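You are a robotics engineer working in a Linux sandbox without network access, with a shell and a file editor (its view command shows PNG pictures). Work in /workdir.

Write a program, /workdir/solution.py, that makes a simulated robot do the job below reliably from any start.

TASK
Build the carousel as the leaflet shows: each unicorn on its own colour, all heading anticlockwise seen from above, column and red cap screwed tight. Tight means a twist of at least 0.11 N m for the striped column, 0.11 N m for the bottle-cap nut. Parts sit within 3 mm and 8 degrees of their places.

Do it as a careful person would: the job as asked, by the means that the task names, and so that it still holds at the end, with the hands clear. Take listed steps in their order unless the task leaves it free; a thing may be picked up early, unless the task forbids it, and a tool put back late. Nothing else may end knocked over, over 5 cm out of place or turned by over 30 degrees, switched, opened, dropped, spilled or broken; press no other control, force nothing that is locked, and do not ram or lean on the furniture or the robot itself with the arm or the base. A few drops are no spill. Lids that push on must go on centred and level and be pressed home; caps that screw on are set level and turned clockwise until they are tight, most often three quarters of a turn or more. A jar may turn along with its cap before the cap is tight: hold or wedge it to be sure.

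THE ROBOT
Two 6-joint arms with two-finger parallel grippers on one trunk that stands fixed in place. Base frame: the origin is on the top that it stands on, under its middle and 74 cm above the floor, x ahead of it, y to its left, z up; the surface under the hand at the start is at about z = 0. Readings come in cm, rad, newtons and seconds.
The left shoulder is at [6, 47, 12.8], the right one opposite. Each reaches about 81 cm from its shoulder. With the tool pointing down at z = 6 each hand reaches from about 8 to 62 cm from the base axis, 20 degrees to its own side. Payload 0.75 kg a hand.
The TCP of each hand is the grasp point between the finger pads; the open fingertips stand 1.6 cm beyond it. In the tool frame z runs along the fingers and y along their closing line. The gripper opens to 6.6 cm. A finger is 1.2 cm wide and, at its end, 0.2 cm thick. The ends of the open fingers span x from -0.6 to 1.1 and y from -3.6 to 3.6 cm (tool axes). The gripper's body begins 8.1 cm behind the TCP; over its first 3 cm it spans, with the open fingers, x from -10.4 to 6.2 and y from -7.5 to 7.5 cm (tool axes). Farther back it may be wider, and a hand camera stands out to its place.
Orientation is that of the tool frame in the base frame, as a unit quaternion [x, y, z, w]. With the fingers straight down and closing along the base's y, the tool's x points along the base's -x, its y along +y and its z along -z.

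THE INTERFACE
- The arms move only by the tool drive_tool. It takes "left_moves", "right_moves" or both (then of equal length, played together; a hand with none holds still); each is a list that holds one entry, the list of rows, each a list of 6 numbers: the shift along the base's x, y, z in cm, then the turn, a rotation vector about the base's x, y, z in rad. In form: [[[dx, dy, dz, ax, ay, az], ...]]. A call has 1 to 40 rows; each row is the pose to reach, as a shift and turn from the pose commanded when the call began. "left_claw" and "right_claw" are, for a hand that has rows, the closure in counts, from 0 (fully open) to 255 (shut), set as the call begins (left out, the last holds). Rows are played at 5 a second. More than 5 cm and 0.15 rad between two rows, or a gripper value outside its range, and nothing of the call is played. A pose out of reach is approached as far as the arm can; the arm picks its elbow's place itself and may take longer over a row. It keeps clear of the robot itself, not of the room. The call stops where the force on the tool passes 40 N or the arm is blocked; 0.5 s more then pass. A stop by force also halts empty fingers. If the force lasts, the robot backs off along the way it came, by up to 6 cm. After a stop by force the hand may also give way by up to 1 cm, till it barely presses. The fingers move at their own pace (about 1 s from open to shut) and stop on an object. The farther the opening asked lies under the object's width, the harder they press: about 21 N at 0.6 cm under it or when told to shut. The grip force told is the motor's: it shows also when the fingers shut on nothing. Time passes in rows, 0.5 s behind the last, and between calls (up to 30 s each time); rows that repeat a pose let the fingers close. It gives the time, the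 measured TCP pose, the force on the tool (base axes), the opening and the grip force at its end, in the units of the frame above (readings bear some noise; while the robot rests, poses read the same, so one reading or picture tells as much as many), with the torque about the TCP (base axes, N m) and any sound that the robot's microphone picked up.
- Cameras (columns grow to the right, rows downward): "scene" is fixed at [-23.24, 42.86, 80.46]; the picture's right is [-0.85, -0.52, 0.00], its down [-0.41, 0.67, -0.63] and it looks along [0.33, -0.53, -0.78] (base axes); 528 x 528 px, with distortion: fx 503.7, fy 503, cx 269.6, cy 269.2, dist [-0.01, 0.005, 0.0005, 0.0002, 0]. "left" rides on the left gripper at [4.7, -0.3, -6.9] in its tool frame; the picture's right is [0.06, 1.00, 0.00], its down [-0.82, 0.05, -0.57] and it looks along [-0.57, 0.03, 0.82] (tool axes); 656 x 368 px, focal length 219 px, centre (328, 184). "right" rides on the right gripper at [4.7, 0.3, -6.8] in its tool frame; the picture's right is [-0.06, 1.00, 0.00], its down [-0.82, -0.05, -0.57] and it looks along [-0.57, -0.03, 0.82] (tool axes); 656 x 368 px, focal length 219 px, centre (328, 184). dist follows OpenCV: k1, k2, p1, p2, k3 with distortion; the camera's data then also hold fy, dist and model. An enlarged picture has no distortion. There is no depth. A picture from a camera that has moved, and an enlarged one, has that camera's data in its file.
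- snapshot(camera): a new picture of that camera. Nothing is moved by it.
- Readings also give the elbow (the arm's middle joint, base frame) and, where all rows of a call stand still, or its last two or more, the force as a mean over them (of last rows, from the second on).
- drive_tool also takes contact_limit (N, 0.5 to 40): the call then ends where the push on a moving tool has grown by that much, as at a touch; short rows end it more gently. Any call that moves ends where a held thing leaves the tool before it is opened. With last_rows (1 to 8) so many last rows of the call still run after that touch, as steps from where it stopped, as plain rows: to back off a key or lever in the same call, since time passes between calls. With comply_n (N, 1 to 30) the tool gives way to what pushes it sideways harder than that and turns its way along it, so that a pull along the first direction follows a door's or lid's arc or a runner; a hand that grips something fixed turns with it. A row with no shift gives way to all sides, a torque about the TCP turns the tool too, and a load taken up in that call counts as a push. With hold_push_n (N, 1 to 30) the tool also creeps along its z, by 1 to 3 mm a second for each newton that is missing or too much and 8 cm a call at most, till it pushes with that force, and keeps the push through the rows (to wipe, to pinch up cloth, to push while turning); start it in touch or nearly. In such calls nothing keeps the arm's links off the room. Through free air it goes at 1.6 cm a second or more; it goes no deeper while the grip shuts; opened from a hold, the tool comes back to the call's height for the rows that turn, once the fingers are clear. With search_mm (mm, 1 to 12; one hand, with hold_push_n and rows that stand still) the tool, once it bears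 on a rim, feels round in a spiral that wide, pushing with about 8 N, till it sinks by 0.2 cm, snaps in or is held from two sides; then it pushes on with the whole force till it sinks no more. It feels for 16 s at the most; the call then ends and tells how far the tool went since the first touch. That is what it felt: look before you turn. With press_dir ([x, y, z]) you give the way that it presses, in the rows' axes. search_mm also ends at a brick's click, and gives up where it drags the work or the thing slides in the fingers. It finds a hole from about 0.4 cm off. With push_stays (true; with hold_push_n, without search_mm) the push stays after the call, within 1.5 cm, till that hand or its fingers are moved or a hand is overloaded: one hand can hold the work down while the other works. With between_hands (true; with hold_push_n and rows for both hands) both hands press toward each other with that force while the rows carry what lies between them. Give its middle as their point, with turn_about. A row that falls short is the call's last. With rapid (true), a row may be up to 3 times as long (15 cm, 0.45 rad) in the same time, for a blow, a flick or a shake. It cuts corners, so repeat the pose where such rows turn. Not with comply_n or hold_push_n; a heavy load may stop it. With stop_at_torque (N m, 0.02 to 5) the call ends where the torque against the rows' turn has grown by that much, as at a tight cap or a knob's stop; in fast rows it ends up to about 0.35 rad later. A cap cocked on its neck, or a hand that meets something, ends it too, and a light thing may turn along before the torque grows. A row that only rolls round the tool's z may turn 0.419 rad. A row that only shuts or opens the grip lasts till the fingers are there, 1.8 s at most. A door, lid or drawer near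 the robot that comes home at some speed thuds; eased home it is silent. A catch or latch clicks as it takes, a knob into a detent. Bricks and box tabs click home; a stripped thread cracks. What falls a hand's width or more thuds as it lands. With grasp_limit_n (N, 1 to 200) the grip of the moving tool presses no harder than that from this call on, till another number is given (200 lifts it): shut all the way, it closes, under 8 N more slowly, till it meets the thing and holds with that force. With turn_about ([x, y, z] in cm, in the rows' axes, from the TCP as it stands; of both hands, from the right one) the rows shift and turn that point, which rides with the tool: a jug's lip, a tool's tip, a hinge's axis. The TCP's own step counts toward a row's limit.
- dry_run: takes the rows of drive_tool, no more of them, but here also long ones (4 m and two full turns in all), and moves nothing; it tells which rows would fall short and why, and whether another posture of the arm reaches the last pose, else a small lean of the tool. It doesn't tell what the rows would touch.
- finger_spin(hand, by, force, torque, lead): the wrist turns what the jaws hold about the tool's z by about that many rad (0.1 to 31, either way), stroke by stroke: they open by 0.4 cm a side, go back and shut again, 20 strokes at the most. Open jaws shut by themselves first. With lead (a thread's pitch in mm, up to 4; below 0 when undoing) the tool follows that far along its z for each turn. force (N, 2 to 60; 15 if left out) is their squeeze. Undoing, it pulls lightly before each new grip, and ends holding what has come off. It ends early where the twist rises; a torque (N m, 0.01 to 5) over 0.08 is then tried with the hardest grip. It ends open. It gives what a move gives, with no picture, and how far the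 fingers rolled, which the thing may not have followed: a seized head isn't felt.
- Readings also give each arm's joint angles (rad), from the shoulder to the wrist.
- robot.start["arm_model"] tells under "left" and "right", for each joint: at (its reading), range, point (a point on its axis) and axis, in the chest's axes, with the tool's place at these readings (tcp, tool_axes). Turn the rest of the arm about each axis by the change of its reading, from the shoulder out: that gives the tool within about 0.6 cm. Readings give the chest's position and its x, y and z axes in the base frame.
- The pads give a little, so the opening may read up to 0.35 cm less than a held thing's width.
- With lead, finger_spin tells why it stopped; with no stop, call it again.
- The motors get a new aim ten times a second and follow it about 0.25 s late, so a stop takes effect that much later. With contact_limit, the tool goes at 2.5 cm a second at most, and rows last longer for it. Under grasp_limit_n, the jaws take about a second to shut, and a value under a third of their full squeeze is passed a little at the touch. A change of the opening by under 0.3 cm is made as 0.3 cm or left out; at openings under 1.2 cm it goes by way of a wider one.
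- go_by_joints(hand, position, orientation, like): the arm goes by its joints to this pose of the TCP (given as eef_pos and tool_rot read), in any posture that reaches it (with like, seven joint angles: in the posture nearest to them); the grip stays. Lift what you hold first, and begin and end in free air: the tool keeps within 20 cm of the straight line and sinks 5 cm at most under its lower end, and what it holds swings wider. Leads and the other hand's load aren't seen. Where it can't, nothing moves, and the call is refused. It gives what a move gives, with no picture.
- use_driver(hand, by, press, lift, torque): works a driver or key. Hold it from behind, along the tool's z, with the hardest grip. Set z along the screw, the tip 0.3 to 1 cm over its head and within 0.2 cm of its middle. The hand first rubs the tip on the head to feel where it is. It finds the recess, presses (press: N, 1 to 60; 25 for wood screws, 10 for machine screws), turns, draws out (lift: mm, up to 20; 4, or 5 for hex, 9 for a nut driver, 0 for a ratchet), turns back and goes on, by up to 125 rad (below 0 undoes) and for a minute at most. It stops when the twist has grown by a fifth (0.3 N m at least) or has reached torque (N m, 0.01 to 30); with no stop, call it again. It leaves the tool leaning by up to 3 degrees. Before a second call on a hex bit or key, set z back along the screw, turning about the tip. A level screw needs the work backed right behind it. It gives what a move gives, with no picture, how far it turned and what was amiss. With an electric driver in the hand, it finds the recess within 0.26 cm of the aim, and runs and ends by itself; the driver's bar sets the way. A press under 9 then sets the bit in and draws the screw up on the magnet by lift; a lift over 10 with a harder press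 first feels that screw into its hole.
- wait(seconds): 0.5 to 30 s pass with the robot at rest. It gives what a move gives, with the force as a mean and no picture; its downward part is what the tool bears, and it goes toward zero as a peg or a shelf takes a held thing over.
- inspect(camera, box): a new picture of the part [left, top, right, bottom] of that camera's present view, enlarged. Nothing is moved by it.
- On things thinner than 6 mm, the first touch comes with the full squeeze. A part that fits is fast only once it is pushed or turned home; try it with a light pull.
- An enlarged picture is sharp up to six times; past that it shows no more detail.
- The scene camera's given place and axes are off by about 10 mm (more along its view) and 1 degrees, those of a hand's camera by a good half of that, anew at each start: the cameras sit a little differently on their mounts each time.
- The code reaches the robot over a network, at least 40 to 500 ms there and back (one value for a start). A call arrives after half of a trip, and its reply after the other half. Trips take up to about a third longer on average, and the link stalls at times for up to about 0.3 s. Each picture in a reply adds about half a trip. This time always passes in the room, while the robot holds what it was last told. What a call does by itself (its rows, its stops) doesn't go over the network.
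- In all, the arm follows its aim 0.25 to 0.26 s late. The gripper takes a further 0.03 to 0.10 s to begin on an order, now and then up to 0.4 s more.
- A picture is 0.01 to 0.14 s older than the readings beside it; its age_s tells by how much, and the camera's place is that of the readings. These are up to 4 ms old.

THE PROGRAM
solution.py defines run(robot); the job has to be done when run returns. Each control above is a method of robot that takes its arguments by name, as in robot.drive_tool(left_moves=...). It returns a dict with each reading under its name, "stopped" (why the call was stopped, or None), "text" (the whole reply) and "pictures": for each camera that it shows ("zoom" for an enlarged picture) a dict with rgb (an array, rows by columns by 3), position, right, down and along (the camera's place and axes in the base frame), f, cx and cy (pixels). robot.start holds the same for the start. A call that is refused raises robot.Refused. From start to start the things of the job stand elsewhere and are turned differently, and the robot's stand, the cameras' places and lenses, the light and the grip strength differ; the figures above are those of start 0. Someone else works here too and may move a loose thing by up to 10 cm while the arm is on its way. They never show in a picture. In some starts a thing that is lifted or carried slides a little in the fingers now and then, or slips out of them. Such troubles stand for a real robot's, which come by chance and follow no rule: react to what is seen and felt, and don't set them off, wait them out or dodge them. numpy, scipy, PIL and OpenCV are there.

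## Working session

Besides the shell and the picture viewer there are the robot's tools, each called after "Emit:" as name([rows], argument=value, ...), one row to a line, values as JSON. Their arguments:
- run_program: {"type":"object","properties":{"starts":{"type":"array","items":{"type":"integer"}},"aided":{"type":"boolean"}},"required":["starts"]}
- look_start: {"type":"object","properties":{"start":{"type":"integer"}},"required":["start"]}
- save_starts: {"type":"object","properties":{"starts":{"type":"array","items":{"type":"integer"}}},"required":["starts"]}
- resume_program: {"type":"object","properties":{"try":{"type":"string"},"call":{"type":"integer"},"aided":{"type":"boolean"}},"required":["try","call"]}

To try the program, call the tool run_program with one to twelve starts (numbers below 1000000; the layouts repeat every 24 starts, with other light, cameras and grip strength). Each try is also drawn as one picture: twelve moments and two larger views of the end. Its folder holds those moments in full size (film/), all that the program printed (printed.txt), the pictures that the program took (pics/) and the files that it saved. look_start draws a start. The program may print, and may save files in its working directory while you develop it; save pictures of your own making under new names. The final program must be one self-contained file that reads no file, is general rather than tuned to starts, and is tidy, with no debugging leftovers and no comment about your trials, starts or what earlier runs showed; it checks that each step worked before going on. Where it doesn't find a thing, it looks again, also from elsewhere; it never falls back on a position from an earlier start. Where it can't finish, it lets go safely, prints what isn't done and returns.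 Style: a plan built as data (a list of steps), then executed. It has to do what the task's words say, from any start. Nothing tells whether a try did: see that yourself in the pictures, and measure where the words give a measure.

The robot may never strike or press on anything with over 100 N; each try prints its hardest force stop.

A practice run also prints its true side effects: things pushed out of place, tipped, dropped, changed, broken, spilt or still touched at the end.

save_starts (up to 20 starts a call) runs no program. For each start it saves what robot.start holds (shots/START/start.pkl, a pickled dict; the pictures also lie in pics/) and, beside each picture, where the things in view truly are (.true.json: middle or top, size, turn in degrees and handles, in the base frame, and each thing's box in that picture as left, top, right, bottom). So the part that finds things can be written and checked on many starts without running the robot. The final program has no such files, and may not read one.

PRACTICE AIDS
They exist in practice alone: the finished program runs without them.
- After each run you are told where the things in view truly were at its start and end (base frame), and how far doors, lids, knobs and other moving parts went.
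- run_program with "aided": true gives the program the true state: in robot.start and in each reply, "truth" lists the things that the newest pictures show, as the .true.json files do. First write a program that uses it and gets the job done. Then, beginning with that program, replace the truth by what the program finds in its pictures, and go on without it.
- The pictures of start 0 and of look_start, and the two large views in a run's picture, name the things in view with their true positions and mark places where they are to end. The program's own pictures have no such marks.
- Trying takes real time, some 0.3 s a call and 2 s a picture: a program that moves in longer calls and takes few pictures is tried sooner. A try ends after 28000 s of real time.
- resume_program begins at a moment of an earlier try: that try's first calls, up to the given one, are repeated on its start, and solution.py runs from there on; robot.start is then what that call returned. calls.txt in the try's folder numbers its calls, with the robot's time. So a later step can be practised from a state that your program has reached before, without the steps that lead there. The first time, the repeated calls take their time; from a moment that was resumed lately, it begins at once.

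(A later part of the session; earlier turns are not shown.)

View /workdir/w/a.png

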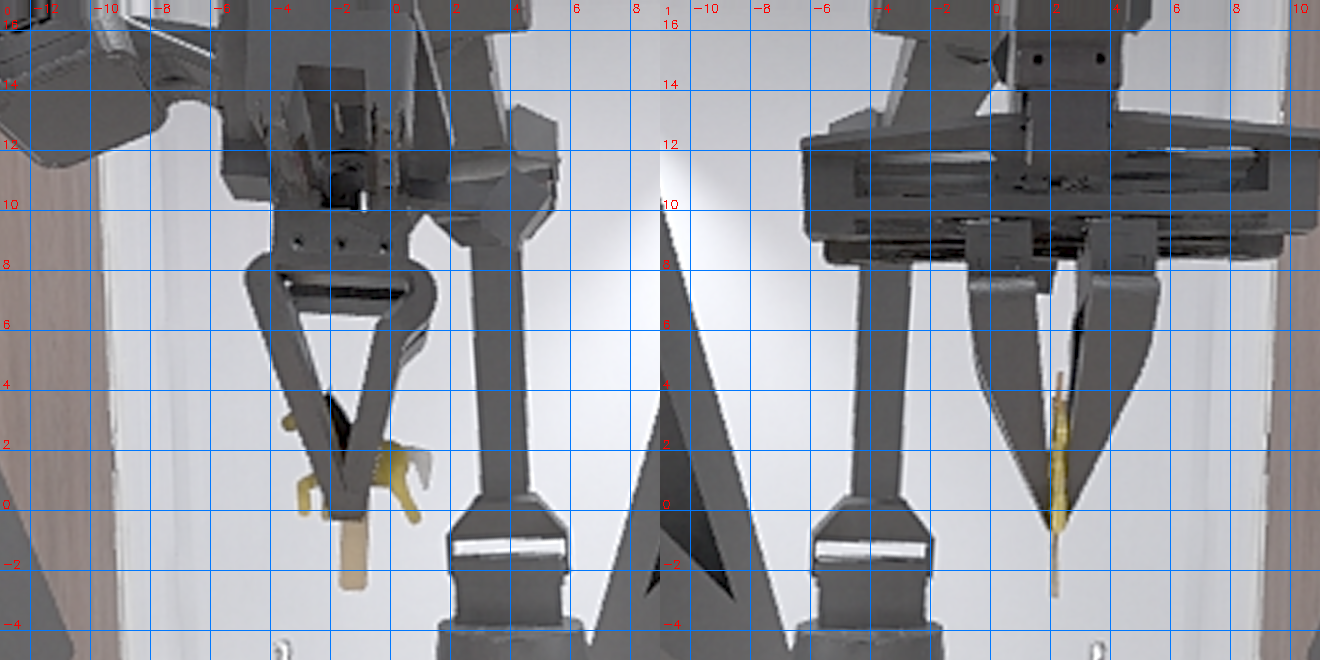

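```bash
cd /workdir; ls; ls w; ls runs; cat w/lib0.py
```

```text
pics
runs
shots
solution.py
start0
w
a.png
c1.py
c2.py
c3.py
c4.py
cal.py
ld.py
lib0.py
m0.png
m1.png
m2.png
m3.png
mont.py
shapes.py
t.py
vis.py
003_start23
004_start1
005_start1
006_start1
007_start1
007_start4
import numpy as np, time, pickle
from scipy.spatial.transform import Rotation as Rot
R0=np.array([[-1,0,0],[0,1,0],[0,0,-1.]])
def down(yaw=0.0, pitch=0.0, roll=0.0):
    return Rot.from_euler('ZYX',[yaw,-pitch,roll],degrees=True).as_matrix()@R0
def angles(R):
    y,p,r=Rot.from_matrix(R@R0.T).as_euler('ZYX',degrees=True)
    return np.array([y,-p,r])
class Kin:
    def __init__(s,m,chest):
        k=[0,1,3,4,5,6]
        s.at=np.array(m['at'])[k]; s.rng=np.array(m['range'])[k]
        s.pt=np.array(m['point'])[k]+chest; s.ax=np.array(m['axis'])[k]
        s.ax/=np.linalg.norm(s.ax,axis=1)[:,None]
        s.tcp=np.array(m['tcp'])+chest; s.R=Rot.from_matrix(np.array(m['tool_axes']).T).as_matrix()
    def fk(s,q):
        R=np.eye(3);t=np.zeros(3);P=[];X=[]
        for i in range(6):
            p=R@s.pt[i]+t;a=R@s.ax[i];P.append(p);X.append(a)
            Ri=Rot.from_rotvec(a*(q[i]-s.at[i])).as_matrix()
            R=Ri@R;t=Ri@(t-p)+p
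        tcp=R@s.tcp+t;P=np.array(P);X=np.array(X)
        return tcp,R@s.R,np.vstack([np.cross(X,tcp-P).T,X.T])
    def ik(s,p,R,q):
        q=np.array(q,float)
        for i in range(30):
            p1,R1,J=s.fk(q)
            e=np.r_[p-p1,20*Rot.from_matrix(R@R1.T).as_rotvec()]
            if np.abs(e).max()<0.01: break
            J=J*np.array([1,1,1,20,20,20])[:,None]
            q+=np.clip(np.linalg.solve(J.T@J+0.5*np.eye(6),J.T@e),-.3,.3)
        return q,np.abs(e).max()
class A:
    def __init__(s,robot):
        s.r=robot; s.last=robot.start; s.log=[]
        s.kin={h:Kin(robot.start['arm_model'][h],np.array(robot.start['chest position'])) for h in ('left','right')}
        s.shots=[]
    def pose(s,h):
        return np.array(s.last[h+'_eef_pos']), Rot.from_quat(s.last[h+'_tool_rot']).as_matrix()
    def q(s,h): return np.array(s.last[h+'_joint angles'])[[0,1,3,4,5,6]]
    def call(s,name,**k):
        r=getattr(s.r,name)(**k)
        if 'left_eef_pos' in r or 'right_eef_pos' in r: s.last={**s.last,**r}
        return r
    def rel(s,h,d,w=(0,0,0),step=3.0,hold=0,n=None,**k):
        d=np.array(d,float);w=np.array(w,float)
        n=n or int(max(1,np.ceil(np.linalg.norm(d)/step),np.ceil(np.linalg.norm(w)/0.13)))
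        rows=[list(map(float,np.r_[d,w]*(i+1)/n)) for i in range(n)]
        rows+= [rows[-1]]*hold
        return s.call('drive_tool',**{h+'_moves':[rows]},**k)
    def to(s,h,p,R,it=1,quiet=False,**k):
        p=np.array(p,float)
        for i in range(it):
            p0,Ra=s.pose(h); a0=angles(Ra); a1=angles(R)
            d=(a1[0]-a0[0]+180)%360-180
            for dy in (d,d-360*np.sign(d)):
                da=np.array([dy,a1[1]-a0[1],a1[2]-a0[2]])
                n=int(max(1,np.ceil(np.linalg.norm(p-p0)/3),np.ceil(np.linalg.norm(da)/7)))
                path=[(p0+(p-p0)*t,down(*(a0+da*t))) for t in np.arange(1,n+1)/n]
                q=s.q(h);ok=True
                for pp,RR in path:
                    q,e=s.kin[h].ik(pp,RR,q)
                    if e>0.1 or (q<s.kin[h].rng[:,0]).any() or (q>s.kin[h].rng[:,1]).any(): ok=False;break
                if ok: break
            if not ok:
                print('unreachable',h,p,a1,q,e);return
            pb,Rb=p0,Ra
            for j in range(0,n,20):
                part=path[j:j+20]
                rows=[list(map(float,np.r_[pp-pb,Rot.from_matrix(RR@Rb.T).as_rotvec()])) for pp,RR in part]
                r=s.call('drive_tool',**{h+'_moves':[rows]},**k)
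                pb,Rb=part[-1]
            p1,R1=s.pose(h)
            if not quiet: print(h,'to',np.round(p,2),'err',np.round(p1-p,2),np.round(np.degrees(Rot.from_matrix(R1@R.T).as_rotvec()),2),r['stopped'],'t',r['time'],'F',r[h+'_wrist_force'])
        return r
    def truth(s,name):
        return [x for x in s.last['truth'] if name in x['name']][0]
    def snap(s,h,tag=''):
        r=s.r.snapshot(camera=h); pic=r['pictures'][h]; s.keep(h,pic,tag); return pic
    def zoom(s,h,box,tag=''):
        r=s.r.inspect(camera=h,box=[int(round(b)) for b in box]); pic=r['pictures']['zoom']; s.keep(h,pic,tag); return pic
    def keep(s,h,pic,tag):
        d=dict(pic);d['tag']=tag;d['cam']=h
        if h!='scene': d['q']=s.q(h);d['pose']=s.pose(h);d['opening']=s.last[h+'_opening']
        s.shots.append(d)
    def save(s):
        pickle.dump(dict(shots=s.shots,start={k:v for k,v in s.r.start.items() if k!='pictures'}),open('shots.pkl','wb'))
def proj(pic,P):
    d=np.asarray(P,float)-pic['position']
    z=d@pic['along']
    return np.stack([pic['cx']+pic['f']*(d@pic['right'])/z,pic['cy']+pic['f']*(d@pic['down'])/z],-1)
def boxat(pic,P,z):
    u,v=proj(pic,P);w=656/z;h=368/z
    l=np.clip(u-w/2,0,656-w);t=np.clip(v-h/2,0,368-h)
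    return [l,t,l+w,t+h]
```

```bash
cd /workdir; cat w/vis.py; cat w/shapes.py
```

```text
import numpy as np, cv2
from scipy.spatial.transform import Rotation as Rot

def unit(v):
    v = np.asarray(v, float)
    return v / np.maximum(np.linalg.norm(v, axis=-1, keepdims=True), 1e-9)

def turn(w):
    return Rot.from_rotvec(w).as_matrix()

def ramp(x, a, b):
    return np.clip((x - a) / (b - a), 0, 1)

HUES = dict(wood=(32, 13), yellow=(52, 9), gold=(40, 9), green=(143, 22), blue=(203, 14), purple=(270, 22), pink=(330, 16), red=(357, 11))
SATS = dict(wood=(.2, .72), yellow=(.5, 1), gold=(.72, 1), green=(.22, 1), blue=(.3, 1), purple=(.24, 1), pink=(.2, .68), red=(.62, 1))

def likeness(rgb, names):
    """How well colours fit any of the named paints, 0 to 1. A leading '!' means none of them."""
    if names == 'any':
        return np.ones(rgb.shape[:-1], np.float32)
    hsv = cv2.cvtColor(np.ascontiguousarray(rgb, np.float32).reshape(-1, 1, 3), cv2.COLOR_RGB2HSV).reshape(rgb.shape)
    h, s, v = hsv[..., 0], hsv[..., 1], hsv[..., 2]
    best = np.zeros_like(h)
    for name in names.lstrip('!').split():
        if name == 'grey':
            m = ramp(s, .32, .18)
        elif name == 'white':
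            m = ramp(s, .32, .18) * ramp(v, 50, 80)
        elif name == 'finger':
            m = ramp(v, 135, 95) * ramp(s * v, 45, 25)
        elif name == 'dark':
            m = ramp(v, 110, 60)
        else:
            (mid, half), (lo, hi) = HUES[name], SATS[name]
            m = ramp(np.abs((h - mid + 180) % 360 - 180), half + 6, half) * ramp(s, lo - .07, lo + .03) * ramp(s, hi + .1, hi) * ramp(v, 12, 28)
        best = np.maximum(best, m)
    return 1 - best if names[0] == '!' else best

class View:
    def __init__(s, pic):
        s.img = pic['rgb'].astype(np.float32)
        s.f, s.c = pic['f'], np.array([pic['cx'], pic['cy']]) - 0.5
        s.p = np.array(pic['position'], float)
        s.R = Rot.from_matrix(np.array([pic['right'], pic['down'], pic['along']]).T).as_matrix()
        s.mask = None
    def project(s, P):
        d = (np.asarray(P, float) - s.p) @ s.R
        return s.c + s.f * d[..., :2] / np.maximum(d[..., 2:], 0.05)
    def ray(s, uv):
        d = (np.asarray(uv, float) - s.c) / s.f
        return unit(np.concatenate([d, np.ones_like(d[..., :1])], -1) @ s.R.T)
    def on_level(s, uv, z):
        d = s.ray(uv)
        return s.p + d * ((z - s.p[2]) / d[..., 2:])
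    def sample(s, uv):
        uv = uv.astype(np.float32)
        return cv2.remap(s.img, uv[..., 0], uv[..., 1], cv2.INTER_CUBIC, borderMode=cv2.BORDER_REPLICATE).clip(0, 255)
    def sees(s, uv, margin=3):
        h, w = s.img.shape[:2]
        ok = (uv[..., 0] > margin) & (uv[..., 0] < w - 1 - margin) & (uv[..., 1] > margin) & (uv[..., 1] < h - 1 - margin)
        if s.mask is not None:
            ok &= ~s.mask[np.clip(uv[..., 1], 0, h - 1).astype(int), np.clip(uv[..., 0], 0, w - 1).astype(int)]
        return ok

class Edge:
    """Points of an outline with their tangents, the way out of it, and the paints on both sides."""
    def __init__(s, X, T, O, inside='any', outside='any', shown=None, weight=1.0, darker=0):
        s.X = X; s.T = np.broadcast_to(T, X.shape); s.O = np.broadcast_to(O, X.shape)
        s.inside, s.outside, s.weight, s.darker = inside, outside, weight, darker
        s.shown = np.ones(len(X), bool) if shown is None else np.broadcast_to(shown, len(X))

def ring(n, a0=0, a1=2 * np.pi):
    a = a0 + (a1 - a0) * (np.arange(n) + .5) / n
    return np.c_[np.cos(a), np.sin(a), 0 * a]
UP = np.array([0, 0, 1.])
def circle(r, z, n, *paints, arc=(0, 2 * np.pi), **k):
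    u = ring(n, *arc)
    return Edge(u * r + z * UP, np.cross(UP, u), u, *paints, **k)
def line(a, b, n, out, *paints, **k):
    a, b = np.asarray(a, float), np.asarray(b, float)
    return Edge(a + np.outer((np.arange(n) + .5) / n, b - a), unit(b - a), np.asarray(out, float), *paints, **k)
def flanks(r, z0, z1, eye, n, *paints, **k):
    d = np.hypot(*eye[:2]); out = []
    for sg in (-1, 1):
        a = np.arctan2(eye[1], eye[0]) + sg * np.arccos(min(r / max(d, 1e-6), 1))
        u = np.array([np.cos(a), np.sin(a), 0])
        out.append(line(u * r + z0 * UP, u * r + z1 * UP, n, u, *paints, shown=d > r * 1.3, **k))
    return out
def rounded(r, z, f, eye, n, *paints, **k):
    """Outline of a rim (r, z) rounded by f, where it is a silhouette."""
    u = ring(n); c = u * (r - f) + (z - f) * UP
    d = eye - c; dr = (d * u).sum(1); dz = d[:, 2]
    a = np.arctan2(dz, dr) - np.arccos(f / np.hypot(dr, dz))
    N = u * np.cos(a)[:, None] + np.outer(np.sin(a), UP)
    return Edge(c + f * N, np.cross(UP, u), N, *paints, shown=(a > 0) & (a < np.pi / 2), **k)
def hidden_by(X, eye, r, z0, z1, at=(0, 0)):
    """Whether an upright cylinder stands between the points and the eye."""
    d = eye - X; dz = np.where(np.abs(d[:, 2]) < 1e-6, 1e-6, d[:, 2])
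    t0, t1 = np.sort([(z0 - X[:, 2]) / dz, (z1 - X[:, 2]) / dz], axis=0)
    t0, t1 = np.maximum(t0, 0), np.minimum(t1, 1)
    q = X[:, :2] - at
    t = np.clip(-(q * d[:, :2]).sum(1) / np.maximum((d[:, :2] ** 2).sum(1), 1e-9), t0, np.maximum(t0, t1))
    return (t1 > t0) & (np.linalg.norm(q + d[:, :2] * t[:, None], axis=1) < r)
def hide(edges, eye, *cyl):
    for e in edges:
        e.shown = e.shown & ~hidden_by(e.X, eye, *cyl)
    return edges
def facing(e, eye, sign=1):
    e.shown = e.shown & (sign * ((eye - e.X) * e.O).sum(1) > 0)
    return e

def find_edges(view, edges, R, t, reach):
    """Seeks each point's edge across the outline. Gives the object points, image points, normals, weights, and the count sought."""
    out = []; sought = 0
    step = max(0.5, reach / 16); s = np.arange(-reach - 4, reach + 4.01, step); k = max(1, int(round(2.0 / step))); g = max(1, int(round(1.0 / step)))
    for j, e in enumerate(edges):
        P = e.X @ R.T + t
        uv = view.project(P)
        ok = e.shown & view.sees(uv) & ((P - view.p) @ view.R[:, 2] > 1)
        if not ok.any():
            continue
        idx = np.flatnonzero(ok); P, uv = P[ok], uv[ok]
        tan = unit(view.project(P + .01 * e.T[ok] @ R.T) - uv)
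        n = np.c_[tan[:, 1], -tan[:, 0]]
        n *= np.where(((view.project(P + .01 * e.O[ok] @ R.T) - uv) * n).sum(1) < 0, -1, 1)[:, None]
        pts = uv[:, None] + s[None, :, None] * n[:, None]
        prof = sum(view.sample(pts + a * tan[:, None]) for a in (-1, 0, 1)) / 3
        d = np.zeros_like(prof); d[:, g:-g] = prof[:, 2 * g:] - prof[:, :-2 * g]
        luma = d.mean(2, keepdims=True)
        grad = np.sqrt(luma[..., 0] ** 2 + 2 * ((d - luma) ** 2).sum(2))
        score = ramp(grad / (prof.mean(2) + 30), .03, .25) ** .5
        score *= np.roll(likeness(prof, e.inside), k, 1) * np.roll(likeness(prof, e.outside), -k, 1)
        score *= e.darker * luma[..., 0] >= 0
        score *= (grad >= np.roll(grad, 1, 1)) & (grad >= np.roll(grad, -1, 1)) & (np.abs(s) <= reach) & view.sees(pts, 2)
        i = np.argmax(score * np.exp(-.7 * (s / reach) ** 2), 1).clip(1, len(s) - 2); r = np.arange(len(i))
        a, b, c = grad[r, i - 1], grad[r, i], grad[r, i + 1]
        off = s[i] + step * np.clip(.5 * (a - c) / np.minimum(a - 2 * b + c, -1e-3), -.5, .5)
        w = score[r, i]; good = w > .2; sought += len(w)
        w = w * min(1, np.median(np.linalg.norm(np.diff(uv, axis=0), axis=1)) / 3 if len(uv) > 1 else 1)
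        out.append((e.X[ok][good], (uv + off[:, None] * n)[good], n[good], w[good] * e.weight, np.full(good.sum(), j), idx[good]))
    if not out:
        return None, 0
    return [np.concatenate(x) for x in zip(*out)], sought

def fit(views, shape, R, t, slack=(1.0, 0.1), reaches=(12, 6, 3, 2)):
    """Pose of a shape that puts its outlines on the pictures' edges; slack: spread of the guess (cm, rad)."""
    R0, t0 = R.copy(), np.array(t, float); t = t0.copy()
    prior = np.diag(1 / np.r_[np.broadcast_to(slack[0], 3), np.broadcast_to(slack[1], 3)] ** 2)
    for reach in reaches:
        found = [(v,) + find_edges(v, shape((v.p - t) @ R), R, t, reach) for v in views]
        sought = sum(f[2] for f in found); found = [f for f in found if f[1] is not None]
        for it in range(4):
            H = prior.copy(); b = -prior @ np.r_[t - t0, Rot.from_matrix(R @ R0.T).as_rotvec()]; res = [np.zeros(0)]
            for v, (X, uv, n, w, _, _), _ in found:
                arm = X @ R.T; c = (arm + t - v.p) @ v.R
                r = ((uv - v.project(arm + t)) * n).sum(1)
                G = (np.c_[n, -(n * c[:, :2]).sum(1) / c[:, 2]] * (v.f / c[:, 2:])) @ v.R.T
                J = np.c_[G, np.cross(arm, G)]
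                scale = max(.4, reach / (2 + it))
                ww = w / (1 + (r / scale) ** 2) ** 2 / (2 * scale) ** 2
                H += J.T @ (J * ww[:, None]); b += J.T @ (ww * r); res.append(r)
            x = np.linalg.solve(H, b); t = t + x[:3]; R = turn(x[3:]) @ R
    res = np.concatenate(res); inl = np.abs(res) < 1.0
    return dict(R=R, t=t, share=inl.sum() / max(sought, 1), count=int(inl.sum()), rms=np.sqrt(np.mean(res[inl] ** 2)) if inl.any() else 9, cov=np.linalg.inv(H), found=found)
from vis import *
COLOURS=['pink','yellow','green','blue','purple']
BASE=dict(r1=8.0,h1=2.2,f1=.445,r2=7.18,h2=3.03,f2=.44,rs=.391,top=7.6,rt=.29)
def base_shape(eye,P=BASE):
    a=rounded(P['r1'],P['h1'],P['f1'],eye,90,'wood','!wood')
    hide([a],eye,P['r2'],P['h1'],P['h2']-.1)
    b=rounded(P['r2'],P['h2'],P['f2'],eye,90,'wood','!wood')
    beyond=b.X+(b.X-eye)*((b.X[:,2]-P['h1']+.1)/(eye[2]-b.X[:,2]))[:,None]
    beyond=np.hypot(beyond[:,0],beyond[:,1])
    b.shown=b.shown&(beyond>P['r1'])
    c=circle(P['r2'],P['h1'],70,'wood','wood',weight=.3); c.shown=(unit(eye-c.X)*c.O).sum(1)>.3
    top=circle(P['rt'],P['top'],16,'!wood','any'); top.shown=((eye-top.X)*top.O).sum(1)<-.5*np.hypot(*eye[:2])
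    foot=facing(circle(P['rs'],P['h2'],12,'!wood','wood',weight=.5),eye)
    return hide([a,b,c],eye,.6,2,8)+flanks(P['rs'],P['h2']+.3,P['top']-.2,eye,20,'!wood','wood')+[top,foot]
DECK=dict(r=6.9,t=.5,ro=6.75,gap=.026,rh=1.4,zh=2.0,rb=5.4,zb=1.7,bl=.8,bw=.5,sl=.5,sw=.21,rhole=.45,zhole=1.9)
def deck_shape(eye,P=DECK):
    E=[facing(circle(P['r'],P['t'],70,'white','!white',weight=.3),eye,-1)]
    for k,c in enumerate(COLOURS):
        a=k*2*np.pi/5; h=np.pi/5-P['gap']
        E.append(circle(P['ro'],P['t'],20,c,'!'+c,arc=(a-h*.93,a+h*.93)))
        for sg in (-1,1):
            u=np.array([np.cos(a+sg*h),np.sin(a+sg*h),0])
            E.append(line(u*2.4+P['t']*UP,u*6.5+P['t']*UP,12,sg*np.cross(UP,u),c,'!'+c))
    for k in range(5):
        a=k*2*np.pi/5
        hide(E,eye,1.0,0,P['zb']+.1,P['rb']*np.array([np.cos(a),np.sin(a)]))
    for k,c in enumerate(COLOURS):
        a=k*2*np.pi/5; u=np.array([np.cos(a),np.sin(a),0]); v=np.cross(UP,u); m=u*P['rb']+P['zb']*UP
        for sg in (-1,1):
            E.append(line(m+sg*u*P['sw']-v*P['sl']*.8,m+sg*u*P['sw']+v*P['sl']*.8,6,-sg*u,c,'any',weight=.5))
            E.append(line(m+sg*v*P['sl']-u*P['sw']*.6,m+sg*v*P['sl']+u*P['sw']*.6,3,-sg*v,c,'any',weight=.5))
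            E.append(line(m+sg*u*P['bw']-v*P['bl']*.8,m+sg*u*P['bw']+v*P['bl']*.8,6,sg*u,c,'any',weight=.5))
            E.append(line(m+sg*v*P['bl']-u*P['bw']*.6,m+sg*v*P['bl']+u*P['bw']*.6,3,sg*v,c,'any',weight=.5))
    hide(E,eye,P['rh']+.1,0,P['zh'])
    E.append(circle(P['rh'],P['zh'],40,'wood','any'))
    E.append(circle(P['rhole'],P['zhole'],16,'any','wood',weight=.3))
    return E
CANOPY=dict(r=7.2,zr=1.0,rh=1.4,zh=4.8,zf=3.4,rhole=.45,zhole=4.7,zs=.85)
def canopy_shape(eye,P=CANOPY):
    E=[circle(P['r'],P['zr'],120,'pink white','!pink')]
    E+=[facing(circle(P['rh'],P['zf'],30,'wood','pink white',weight=.5),eye)]
    hide(E[:1],eye,P['rh']+.1,3,P['zh'])
    E.append(circle(P['rh'],P['zh'],40,'wood','any'))
    E+=flanks(P['rh'],P['zf']+.2,P['zh']-.1,eye,6,'wood','!wood')
    E.append(circle(P['rhole'],P['zhole'],16,'any','wood',weight=.3))
    return E
def draw(view,shape,res,k=1):
    im=cv2.resize(view.img.astype(np.uint8),None,fx=k,fy=k,interpolation=cv2.INTER_CUBIC)
    R,t=res['R'],res['t']
    for e in shape((view.p-t)@R):
        for u in view.project(e.X[e.shown]@R.T+t):
            if np.abs(u).max()<5000: cv2.circle(im,tuple(np.round(((u+.5)*k-.5)*16).astype(int)),12,(255,0,0),-1,cv2.LINE_AA,4)
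    for v,f,_ in res.get('found',[]):
        if v is view:
            for u in f[1]: cv2.circle(im,tuple(np.round(((u+.5)*k-.5)*16).astype(int)),10,(0,255,0),-1,cv2.LINE_AA,4)
    return im
FINGER=dict(ax=1.09,ay=-.005,az=1.31,bx=.131,by=-.018,bz=1.294,cx=-1.449,cy=.426,cz=-3.,ox=1.089,oy=.193,dx=1.657,dy=1.432,dz=-1.5)
def finger_shape(eye,P=FINGER,opening=6.6):
    E=[]
    for sg in (-1,1):
        pt=lambda x,y,z:np.array([x,sg*(y+opening/2),z])
        A,B,C=pt(P['ax'],P['ay'],P['az']),pt(P['bx'],P['by'],P['bz']),pt(P['cx'],P['cy'],P['cz'])
        O,D=pt(P['ox'],P['oy'],P['az']),pt(P['dx'],P['dy'],P['dz'])
        k=dict(darker=1)
        E+=[line(A*.9+B*.1,A*.1+B*.9,14,[0,-sg,0],'finger','any',**k),line(B*.97+C*.03,C,40,[0,-sg,0],'finger','any',**k),line(O*.97+D*.03,D,40,[1,0,0],'finger','any',**k)]
    return E
def in_tool(s):
    v=View(s); p,R=s['pose']; v.p=(v.p-p)@R; v.R=R.T@v.R; return v

def finger_mask(v,p,R,opening,P=FINGER):
    h,w=v.img.shape[:2]; m=np.zeros((h,w),np.uint8)
    for sg in (-1,1):
        pts=[(P['ax'],0,P['az']),(P['bx'],0,P['bz']),(-2.6,.75,-6.1),(-2.6,20,-6.1),(1.9,40,-2.6),(1.9,1.9,-2.6),(P['ox'],P['oy'],P['az'])]
        uv=v.project(np.array([[x,sg*(y+opening/2),z] for x,y,z in pts])@R.T+p)
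        cv2.fillPoly(m,[np.round(uv).astype(np.int32)],1)
    v.mask=cv2.dilate(m,np.ones((5,5),np.uint8))>0
def mount_of(shots):
    vs=[(in_tool(s),s['opening']) for s in shots]
    v,o=[x for x in vs if x[1]>6][0]
    best=max((fit([v],lambda e:finger_shape(e,FINGER,o),np.eye(3),np.array([dx,dy,0.]),(.5,.01),(16,10,6,3,2)) for dx in (-.7,0,.7) for dy in (-.7,0,.7)),key=lambda r:r['count'])
    from scipy.optimize import least_squares
    x=np.r_[best['t'],Rot.from_matrix(best['R']).as_rotvec()]
    for reach in (4,2):
        M=[find_edges(v,finger_shape(None,FINGER,o),turn(x[3:]),x[:3],reach)[0] for v,o in vs]
        f=lambda x:np.concatenate([((m[1]-v.project(m[0]@turn(x[3:]).T+x[:3]))*m[2]).sum(1)/.4 for (v,o),m in zip(vs,M)]+[x/np.r_[.45,.45,.45,.01,.01,.01]])
        x=least_squares(f,x,loss='soft_l1').x
    return x
def mounted(s,x):
    v=in_tool(s); Rm=turn(x[3:]); v.p=(v.p-x[:3])@Rm; v.R=Rm.T@v.R
    p,R=s['pose']; v.p=R@v.p+p; v.R=R@v.R; finger_mask(v,p,R,s['opening']); return v
```

```bash
cd /workdir; cat w/cal.py; cat w/c4.py; cat w/ld.py; cat w/mont.py; cat solution.py | tail -80
```

```text
from ld import *; from shapes import *
from scipy.optimize import least_squares
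def bundle(items,shape,P,free,rounds=(4,3,2,2)):
    """items: list of [views,R,t]"""
    P=dict(P)
    for reach in rounds:
        sh=lambda eye:shape(eye,P)
        M=[]
        for it in items:
            r=fit(it[0],sh,it[1],it[2],(2,.2),(reach,)); it[1],it[2]=r['R'],r['t']; M.append(r['found'])
        def resid(i,Pn,x):
            R=turn(x[3:])@items[i][1]; t=items[i][2]+x[:3]; out=[]
            for v,(X,uv,n,w,j,idx),_ in M[i]:
                E=shape((v.p-t)@R,Pn); off=np.r_[0,np.cumsum([len(e.X) for e in E])]; Xn=np.concatenate([e.X for e in E])[off[j]+idx]
                out.append(((uv-v.project(Xn@R.T+t))*n).sum(1)*np.sqrt(w))
            return np.concatenate(out)
        for itn in range(3):
            nf=len(free); H=np.eye(nf+6*len(items))*1e-3; b=np.zeros(len(H)); allr=[]
            for i in range(len(items)):
                r0=resid(i,P,np.zeros(6)); J=np.zeros((len(r0),nf+6))
                for a,k in enumerate(free): J[:,a]=(resid(i,{**P,k:P[k]+1e-4},np.zeros(6))-r0)/1e-4
                for a in range(6): J[:,nf+a]=(resid(i,P,np.eye(6)[a]*1e-5)-r0)/1e-5
                w=1/(1+(r0/(reach/3))**2)**2; ix=np.r_[np.arange(nf),nf+6*i+np.arange(6)]
                H[np.ix_(ix,ix)]+=J.T@(J*w[:,None]); b[ix]-=J.T@(w*r0); allr.append(r0)
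            H[np.arange(nf),np.arange(nf)]+=1; H[np.arange(nf,len(H)),np.arange(nf,len(H))]+=1
            x=np.linalg.solve(H,b)
            for a,k in enumerate(free): P[k]+=x[a]
            for i,it in enumerate(items):
                y=x[nf+6*i:nf+6*i+6]; it[2]=it[2]+y[:3]; it[1]=turn(y[3:])@it[1]
        allr=np.concatenate(allr)
        print(reach,'med',np.median(np.abs(allr)).round(3),{k:round(float(P[k]),3) for k in free})
    print('sd',dict(zip(free,(np.sqrt(np.diag(np.linalg.inv(H)))[:nf]*.4).round(3).tolist())))
    return P
def truth(D,name):
    return [x for x in D['start']['truth'] if name in x['name']][0]
def rough(views,shape,R,t,step=1.2,n=2,slack=(2,.08)):
    best=None
    for dx in range(-n,n+1):
        for dy in range(-n,n+1):
            r=fit(views[:1],shape,R,t+[dx*step,dy*step,0],slack,(12,8,4,2))
            if best is None or r['count']>best['count']: best=r
    return fit(views,shape,best['R'],best['t'],(2,.2),(6,4,3,2))
from cal import *
from lib0 import angles,Kin
from scipy.optimize import least_squares
import shapes
exec(open('c3.py').read().split('items=[]')[0])
DECK.update(t=.46,ro=6.694,gap=.037,rh=1.385,rb=5.37,zb=1.62,bl=.786,bw=.5,sl=.468,sw=.2,rhole=.44,zhole=1.89)
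for d in ('007_start1','007_start4'):
    D=load(d);S=D['shots']
    for h in ('left','right'):
        M=mount_of([s for s in S if s['cam']==h and s['tag']=='claw']); K=Kin(D['start']['arm_model'][h],np.array(D['start']['chest position']))
        obs=[]
        tb=np.array(truth(D,'carousel base')['centre'])*[1,1,0]; tr=truth(D,'carousel deck'); td=np.array(tr['centre'])-[0,0,1]
        for i in ([0,1,2,3,4,11,13,15,17,19] if h=='left' else [22,24,26,32,34,36,38,40]):
            vs=[mounted(S[i],M)]+([mounted(S[i+1],M)] if i>10 else [])
            shape,t,R=(base_shape,tb,np.eye(3)) if i<30 else (deck_shape,td,rz(tr['yaw']-90))
            rng=np.random.default_rng(0); best=None
            for k in range(30):
                r=fit(vs[:1],shape,R,t+rng.normal(size=3)*[1.2,1.2,.7],(2,.08),(12,8,4,2))
                r['sc']=r['found'][0][1][3].sum()*r['share'] if r['found'] else 0
                if best is None or r['sc']>best['sc']: best=r
                if r['share']>.9: break
            r=fit(vs,shape,best['R'],best['t'],(2,.2),(6,4,3,2))
            if r['share']>.8: obs.append((i,S[i]['q'],S[i]['pose'],r,t,R))
        def torques(q):
            tcp,R,J=K.fk(q); X=J[3:].T; 
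            # point masses: tool and wrist
            g=np.array([0,0,-1.]); com=tcp-R[:,2]*12-R[:,0]*1.0
            return np.array([J[:3,i]@g+np.cross(X[i],com-tcp)@g for i in range(6)])/40
        def res(x,mode,show=False):
            out=[]
            for i,q,(p,R),r,t,Rt in obs:
                dq=x[:6].copy()
                if mode>0: dq+=x[6:12]*torques(q)
                p0,R0,_=K.fk(q); p1,R1,_=K.fk(q+dq); E=R1@R0.T
                tt=E@(r['t']-p0)+p1+x[12:15]*(mode>1); RR=E@r['R']
                e=np.r_[(tt-t)/.1,np.degrees(RR[:2,2])/.3]
                out.append(e)
                if show: print('  ',i,np.round(tt-t,2),np.degrees(RR[:2,2]).round(2),'' if i<30 else np.degrees(Rot.from_matrix(RR@Rt.T).as_rotvec()[2]).round(1))
            return np.concatenate(out+[x[:12]/.03,x[12:]/.5])
        for mode in (0,1):
            x=least_squares(res,np.zeros(15),args=(mode,)).x
            print(d,h,mode,np.degrees(x[:12]).round(2),x[12:].round(2)); res(x,mode,mode==1); print('  rms',np.sqrt(np.mean(res(x,mode)[:-15]**2)).round(2))
import pickle, numpy as np, cv2
from PIL import Image, ImageDraw
def load(d): return pickle.load(open(f'/workdir/runs/{d}/shots.pkl','rb'))
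def sheet(ims,out,cols=3,scale=1.0,labels=None):
    ims=[Image.fromarray(np.asarray(a).astype(np.uint8)) for a in ims]
    ims=[a.resize((int(a.width*scale),int(a.height*scale)),Image.LANCZOS) if scale!=1 else a for a in ims]
    W=max(a.width for a in ims);H=max(a.height for a in ims)
    im=Image.new('RGB',(W*cols,H*((len(ims)+cols-1)//cols)))
    for i,a in enumerate(ims):
        ImageDraw.Draw(a).text((5,5),str(labels[i] if labels is not None else i),fill=(255,0,0))
        im.paste(a,(W*(i%cols),H*(i//cols)))
    im.save(out)
import sys
from PIL import Image, ImageDraw
def mont(files,out,cols=3,scale=1.0):
    ims=[Image.open(f).convert('RGB') for f in files]
    ims=[a.resize((int(a.width*scale),int(a.height*scale)),Image.LANCZOS) if scale!=1 else a for a in ims]
    W=max(a.width for a in ims);H=max(a.height for a in ims)
    rows=(len(ims)+cols-1)//cols
    im=Image.new('RGB',(W*cols,H*rows))
    for i,a in enumerate(ims):
        ImageDraw.Draw(a).text((5,5),files[i].split('/')[-1],fill=(255,0,0))
        im.paste(a,(W*(i%cols),H*(i//cols)))
    im.save(out)
if __name__=='__main__':
    mont(sys.argv[4:],sys.argv[1],int(sys.argv[2]),float(sys.argv[3]))
        r=getattr(s.r,name)(**k)
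        if 'left_eef_pos' in r or 'right_eef_pos' in r: s.last={**s.last,**r}
        return r
    def rel(s,h,d,w=(0,0,0),step=3.0,hold=0,n=None,**k):
        d=np.array(d,float);w=np.array(w,float)
        n=n or int(max(1,np.ceil(np.linalg.norm(d)/step),np.ceil(np.linalg.norm(w)/0.13)))
        rows=[list(map(float,np.r_[d,w]*(i+1)/n)) for i in range(n)]
        rows+= [rows[-1]]*hold
        return s.call('drive_tool',**{h+'_moves':[rows]},**k)
    def to(s,h,p,R,it=1,quiet=False,**k):
        p=np.array(p,float)
        for i in range(it):
            p0,Ra=s.pose(h); a0=angles(Ra); a1=angles(R)
            d=(a1[0]-a0[0]+180)%360-180
            for dy in (d,d-360*np.sign(d)):
                da=np.array([dy,a1[1]-a0[1],a1[2]-a0[2]])
                n=int(max(1,np.ceil(np.linalg.norm(p-p0)/3),np.ceil(np.linalg.norm(da)/7)))
                path=[(p0+(p-p0)*t,down(*(a0+da*t))) for t in np.arange(1,n+1)/n]
                q=s.q(h);ok=True
                for pp,RR in path:
                    q,e=s.kin[h].ik(pp,RR,q)
                    if e>0.1 or (q<s.kin[h].rng[:,0]).any() or (q>s.kin[h].rng[:,1]).any(): ok=False;break
                if ok: break
            if not ok:
                print('unreachable',h,p,a1,q,e);return
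            pb,Rb=p0,Ra
            for j in range(0,n,20):
                part=path[j:j+20]
                rows=[list(map(float,np.r_[pp-pb,Rot.from_matrix(RR@Rb.T).as_rotvec()])) for pp,RR in part]
                r=s.call('drive_tool',**{h+'_moves':[rows]},**k)
                pb,Rb=part[-1]
            p1,R1=s.pose(h)
            if not quiet: print(h,'to',np.round(p,2),'err',np.round(p1-p,2),np.round(np.degrees(Rot.from_matrix(R1@R.T).as_rotvec()),2),r['stopped'],'t',r['time'],'F',r[h+'_wrist_force'])
        return r
    def truth(s,name):
        return [x for x in s.last['truth'] if name in x['name']][0]
    def snap(s,h,tag=''):
        r=s.r.snapshot(camera=h); pic=r['pictures'][h]; s.keep(h,pic,tag); return pic
    def zoom(s,h,box,tag=''):
        r=s.r.inspect(camera=h,box=[int(round(b)) for b in box]); pic=r['pictures']['zoom']; s.keep(h,pic,tag); return pic
    def keep(s,h,pic,tag):
        d=dict(pic);d['tag']=tag;d['cam']=h
        if h!='scene': d['q']=s.q(h);d['pose']=s.pose(h);d['opening']=s.last[h+'_opening']
        s.shots.append(d)
    def save(s):
        pickle.dump(dict(shots=s.shots,start={k:v for k,v in s.r.start.items() if k!='pictures'}),open('shots.pkl','wb'))
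def proj(pic,P):
    d=np.asarray(P,float)-pic['position']
    z=d@pic['along']
    return np.stack([pic['cx']+pic['f']*(d@pic['right'])/z,pic['cy']+pic['f']*(d@pic['down'])/z],-1)
def boxat(pic,P,z):
    u,v=proj(pic,P);w=656/z;h=368/z
    l=np.clip(u-w/2,0,656-w);t=np.clip(v-h/2,0,368-h)
    return [l,t,l+w,t+h]
def run(robot):
    t0=time.time()
    a=A(robot)
    T={x['name']:np.array(x['centre']) for x in robot.start['truth']}
    b=T['carousel base']*[1,1,0]; dk=T['carousel deck']*[1,1,0]; cn=T['striped canopy']*[1,1,0]
    a.to('right',[25,-30,25],down(0))
    a.to('left',[24,24,28],down(0))
    a.to('left',b+[2,0,20],down(0),it=2)
    for yaw in (40,-20,-80,-140,-200):
        a.to('left',b+[2,0,20],down(yaw),it=1); a.snap('left','roll')
    for c in (80,160,0):
        a.rel('left',[0,0,0],hold=4,left_claw=c); a.snap('left','claw'); a.zoom('left',[197,80,459,227],'claw')
    for yaw,pitch,d in ((-90,0,[0,2,11]),(-90,35,[0,12,16]),(-40,35,[-5,10,17]),(-140,35,[8,8,17]),(-80,-20,[0,4,24])):
        a.to('left',b+d,down(yaw,pitch),it=1); p=a.snap('left','base'); a.zoom('left',boxat(p,b+[0,0,3],2),'base')
    a.to('left',[20,30,28],down(-40)); a.snap('left','base')
    for yaw,pitch,d in ((90,0,[0,0,20]),(90,35,[0,-12,16]),(80,55,[-2,-14,10])):
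        a.to('right',b+d,down(yaw,pitch),it=1); p=a.snap('right','base'); a.zoom('right',boxat(p,b+[0,0,3],2),'base')
    a.to('right',cn+[0,0,20],down(90,0))
    for yaw,pitch,d in ((90,0,[0,0,14]),(90,45,[0,-12,8])):
        a.to('right',cn+d,down(yaw,pitch),it=1); p=a.snap('right','canopy'); a.zoom('right',boxat(p,cn+[0,0,3],1.6),'canopy')
    a.to('right',cn+[0,-10,18],down(90,0))
    for yaw,pitch,d in ((90,0,[0,0,14]),(160,0,[0,0,14]),(160,45,[12,-4,11]),(20,0,[0,0,14]),(20,0,[2,1,8])):
        a.to('right',dk+d,down(yaw,pitch),it=1); p=a.snap('right','deck'); a.zoom('right',boxat(p,dk+[0,0,1],1.6),'deck')
    for c in (80,160,0):
        a.rel('right',[0,0,0],hold=4,right_claw=c); a.snap('right','claw'); a.zoom('right',[197,80,459,227],'claw')
    a.save(); print(time.time()-t0,len(a.shots))
```

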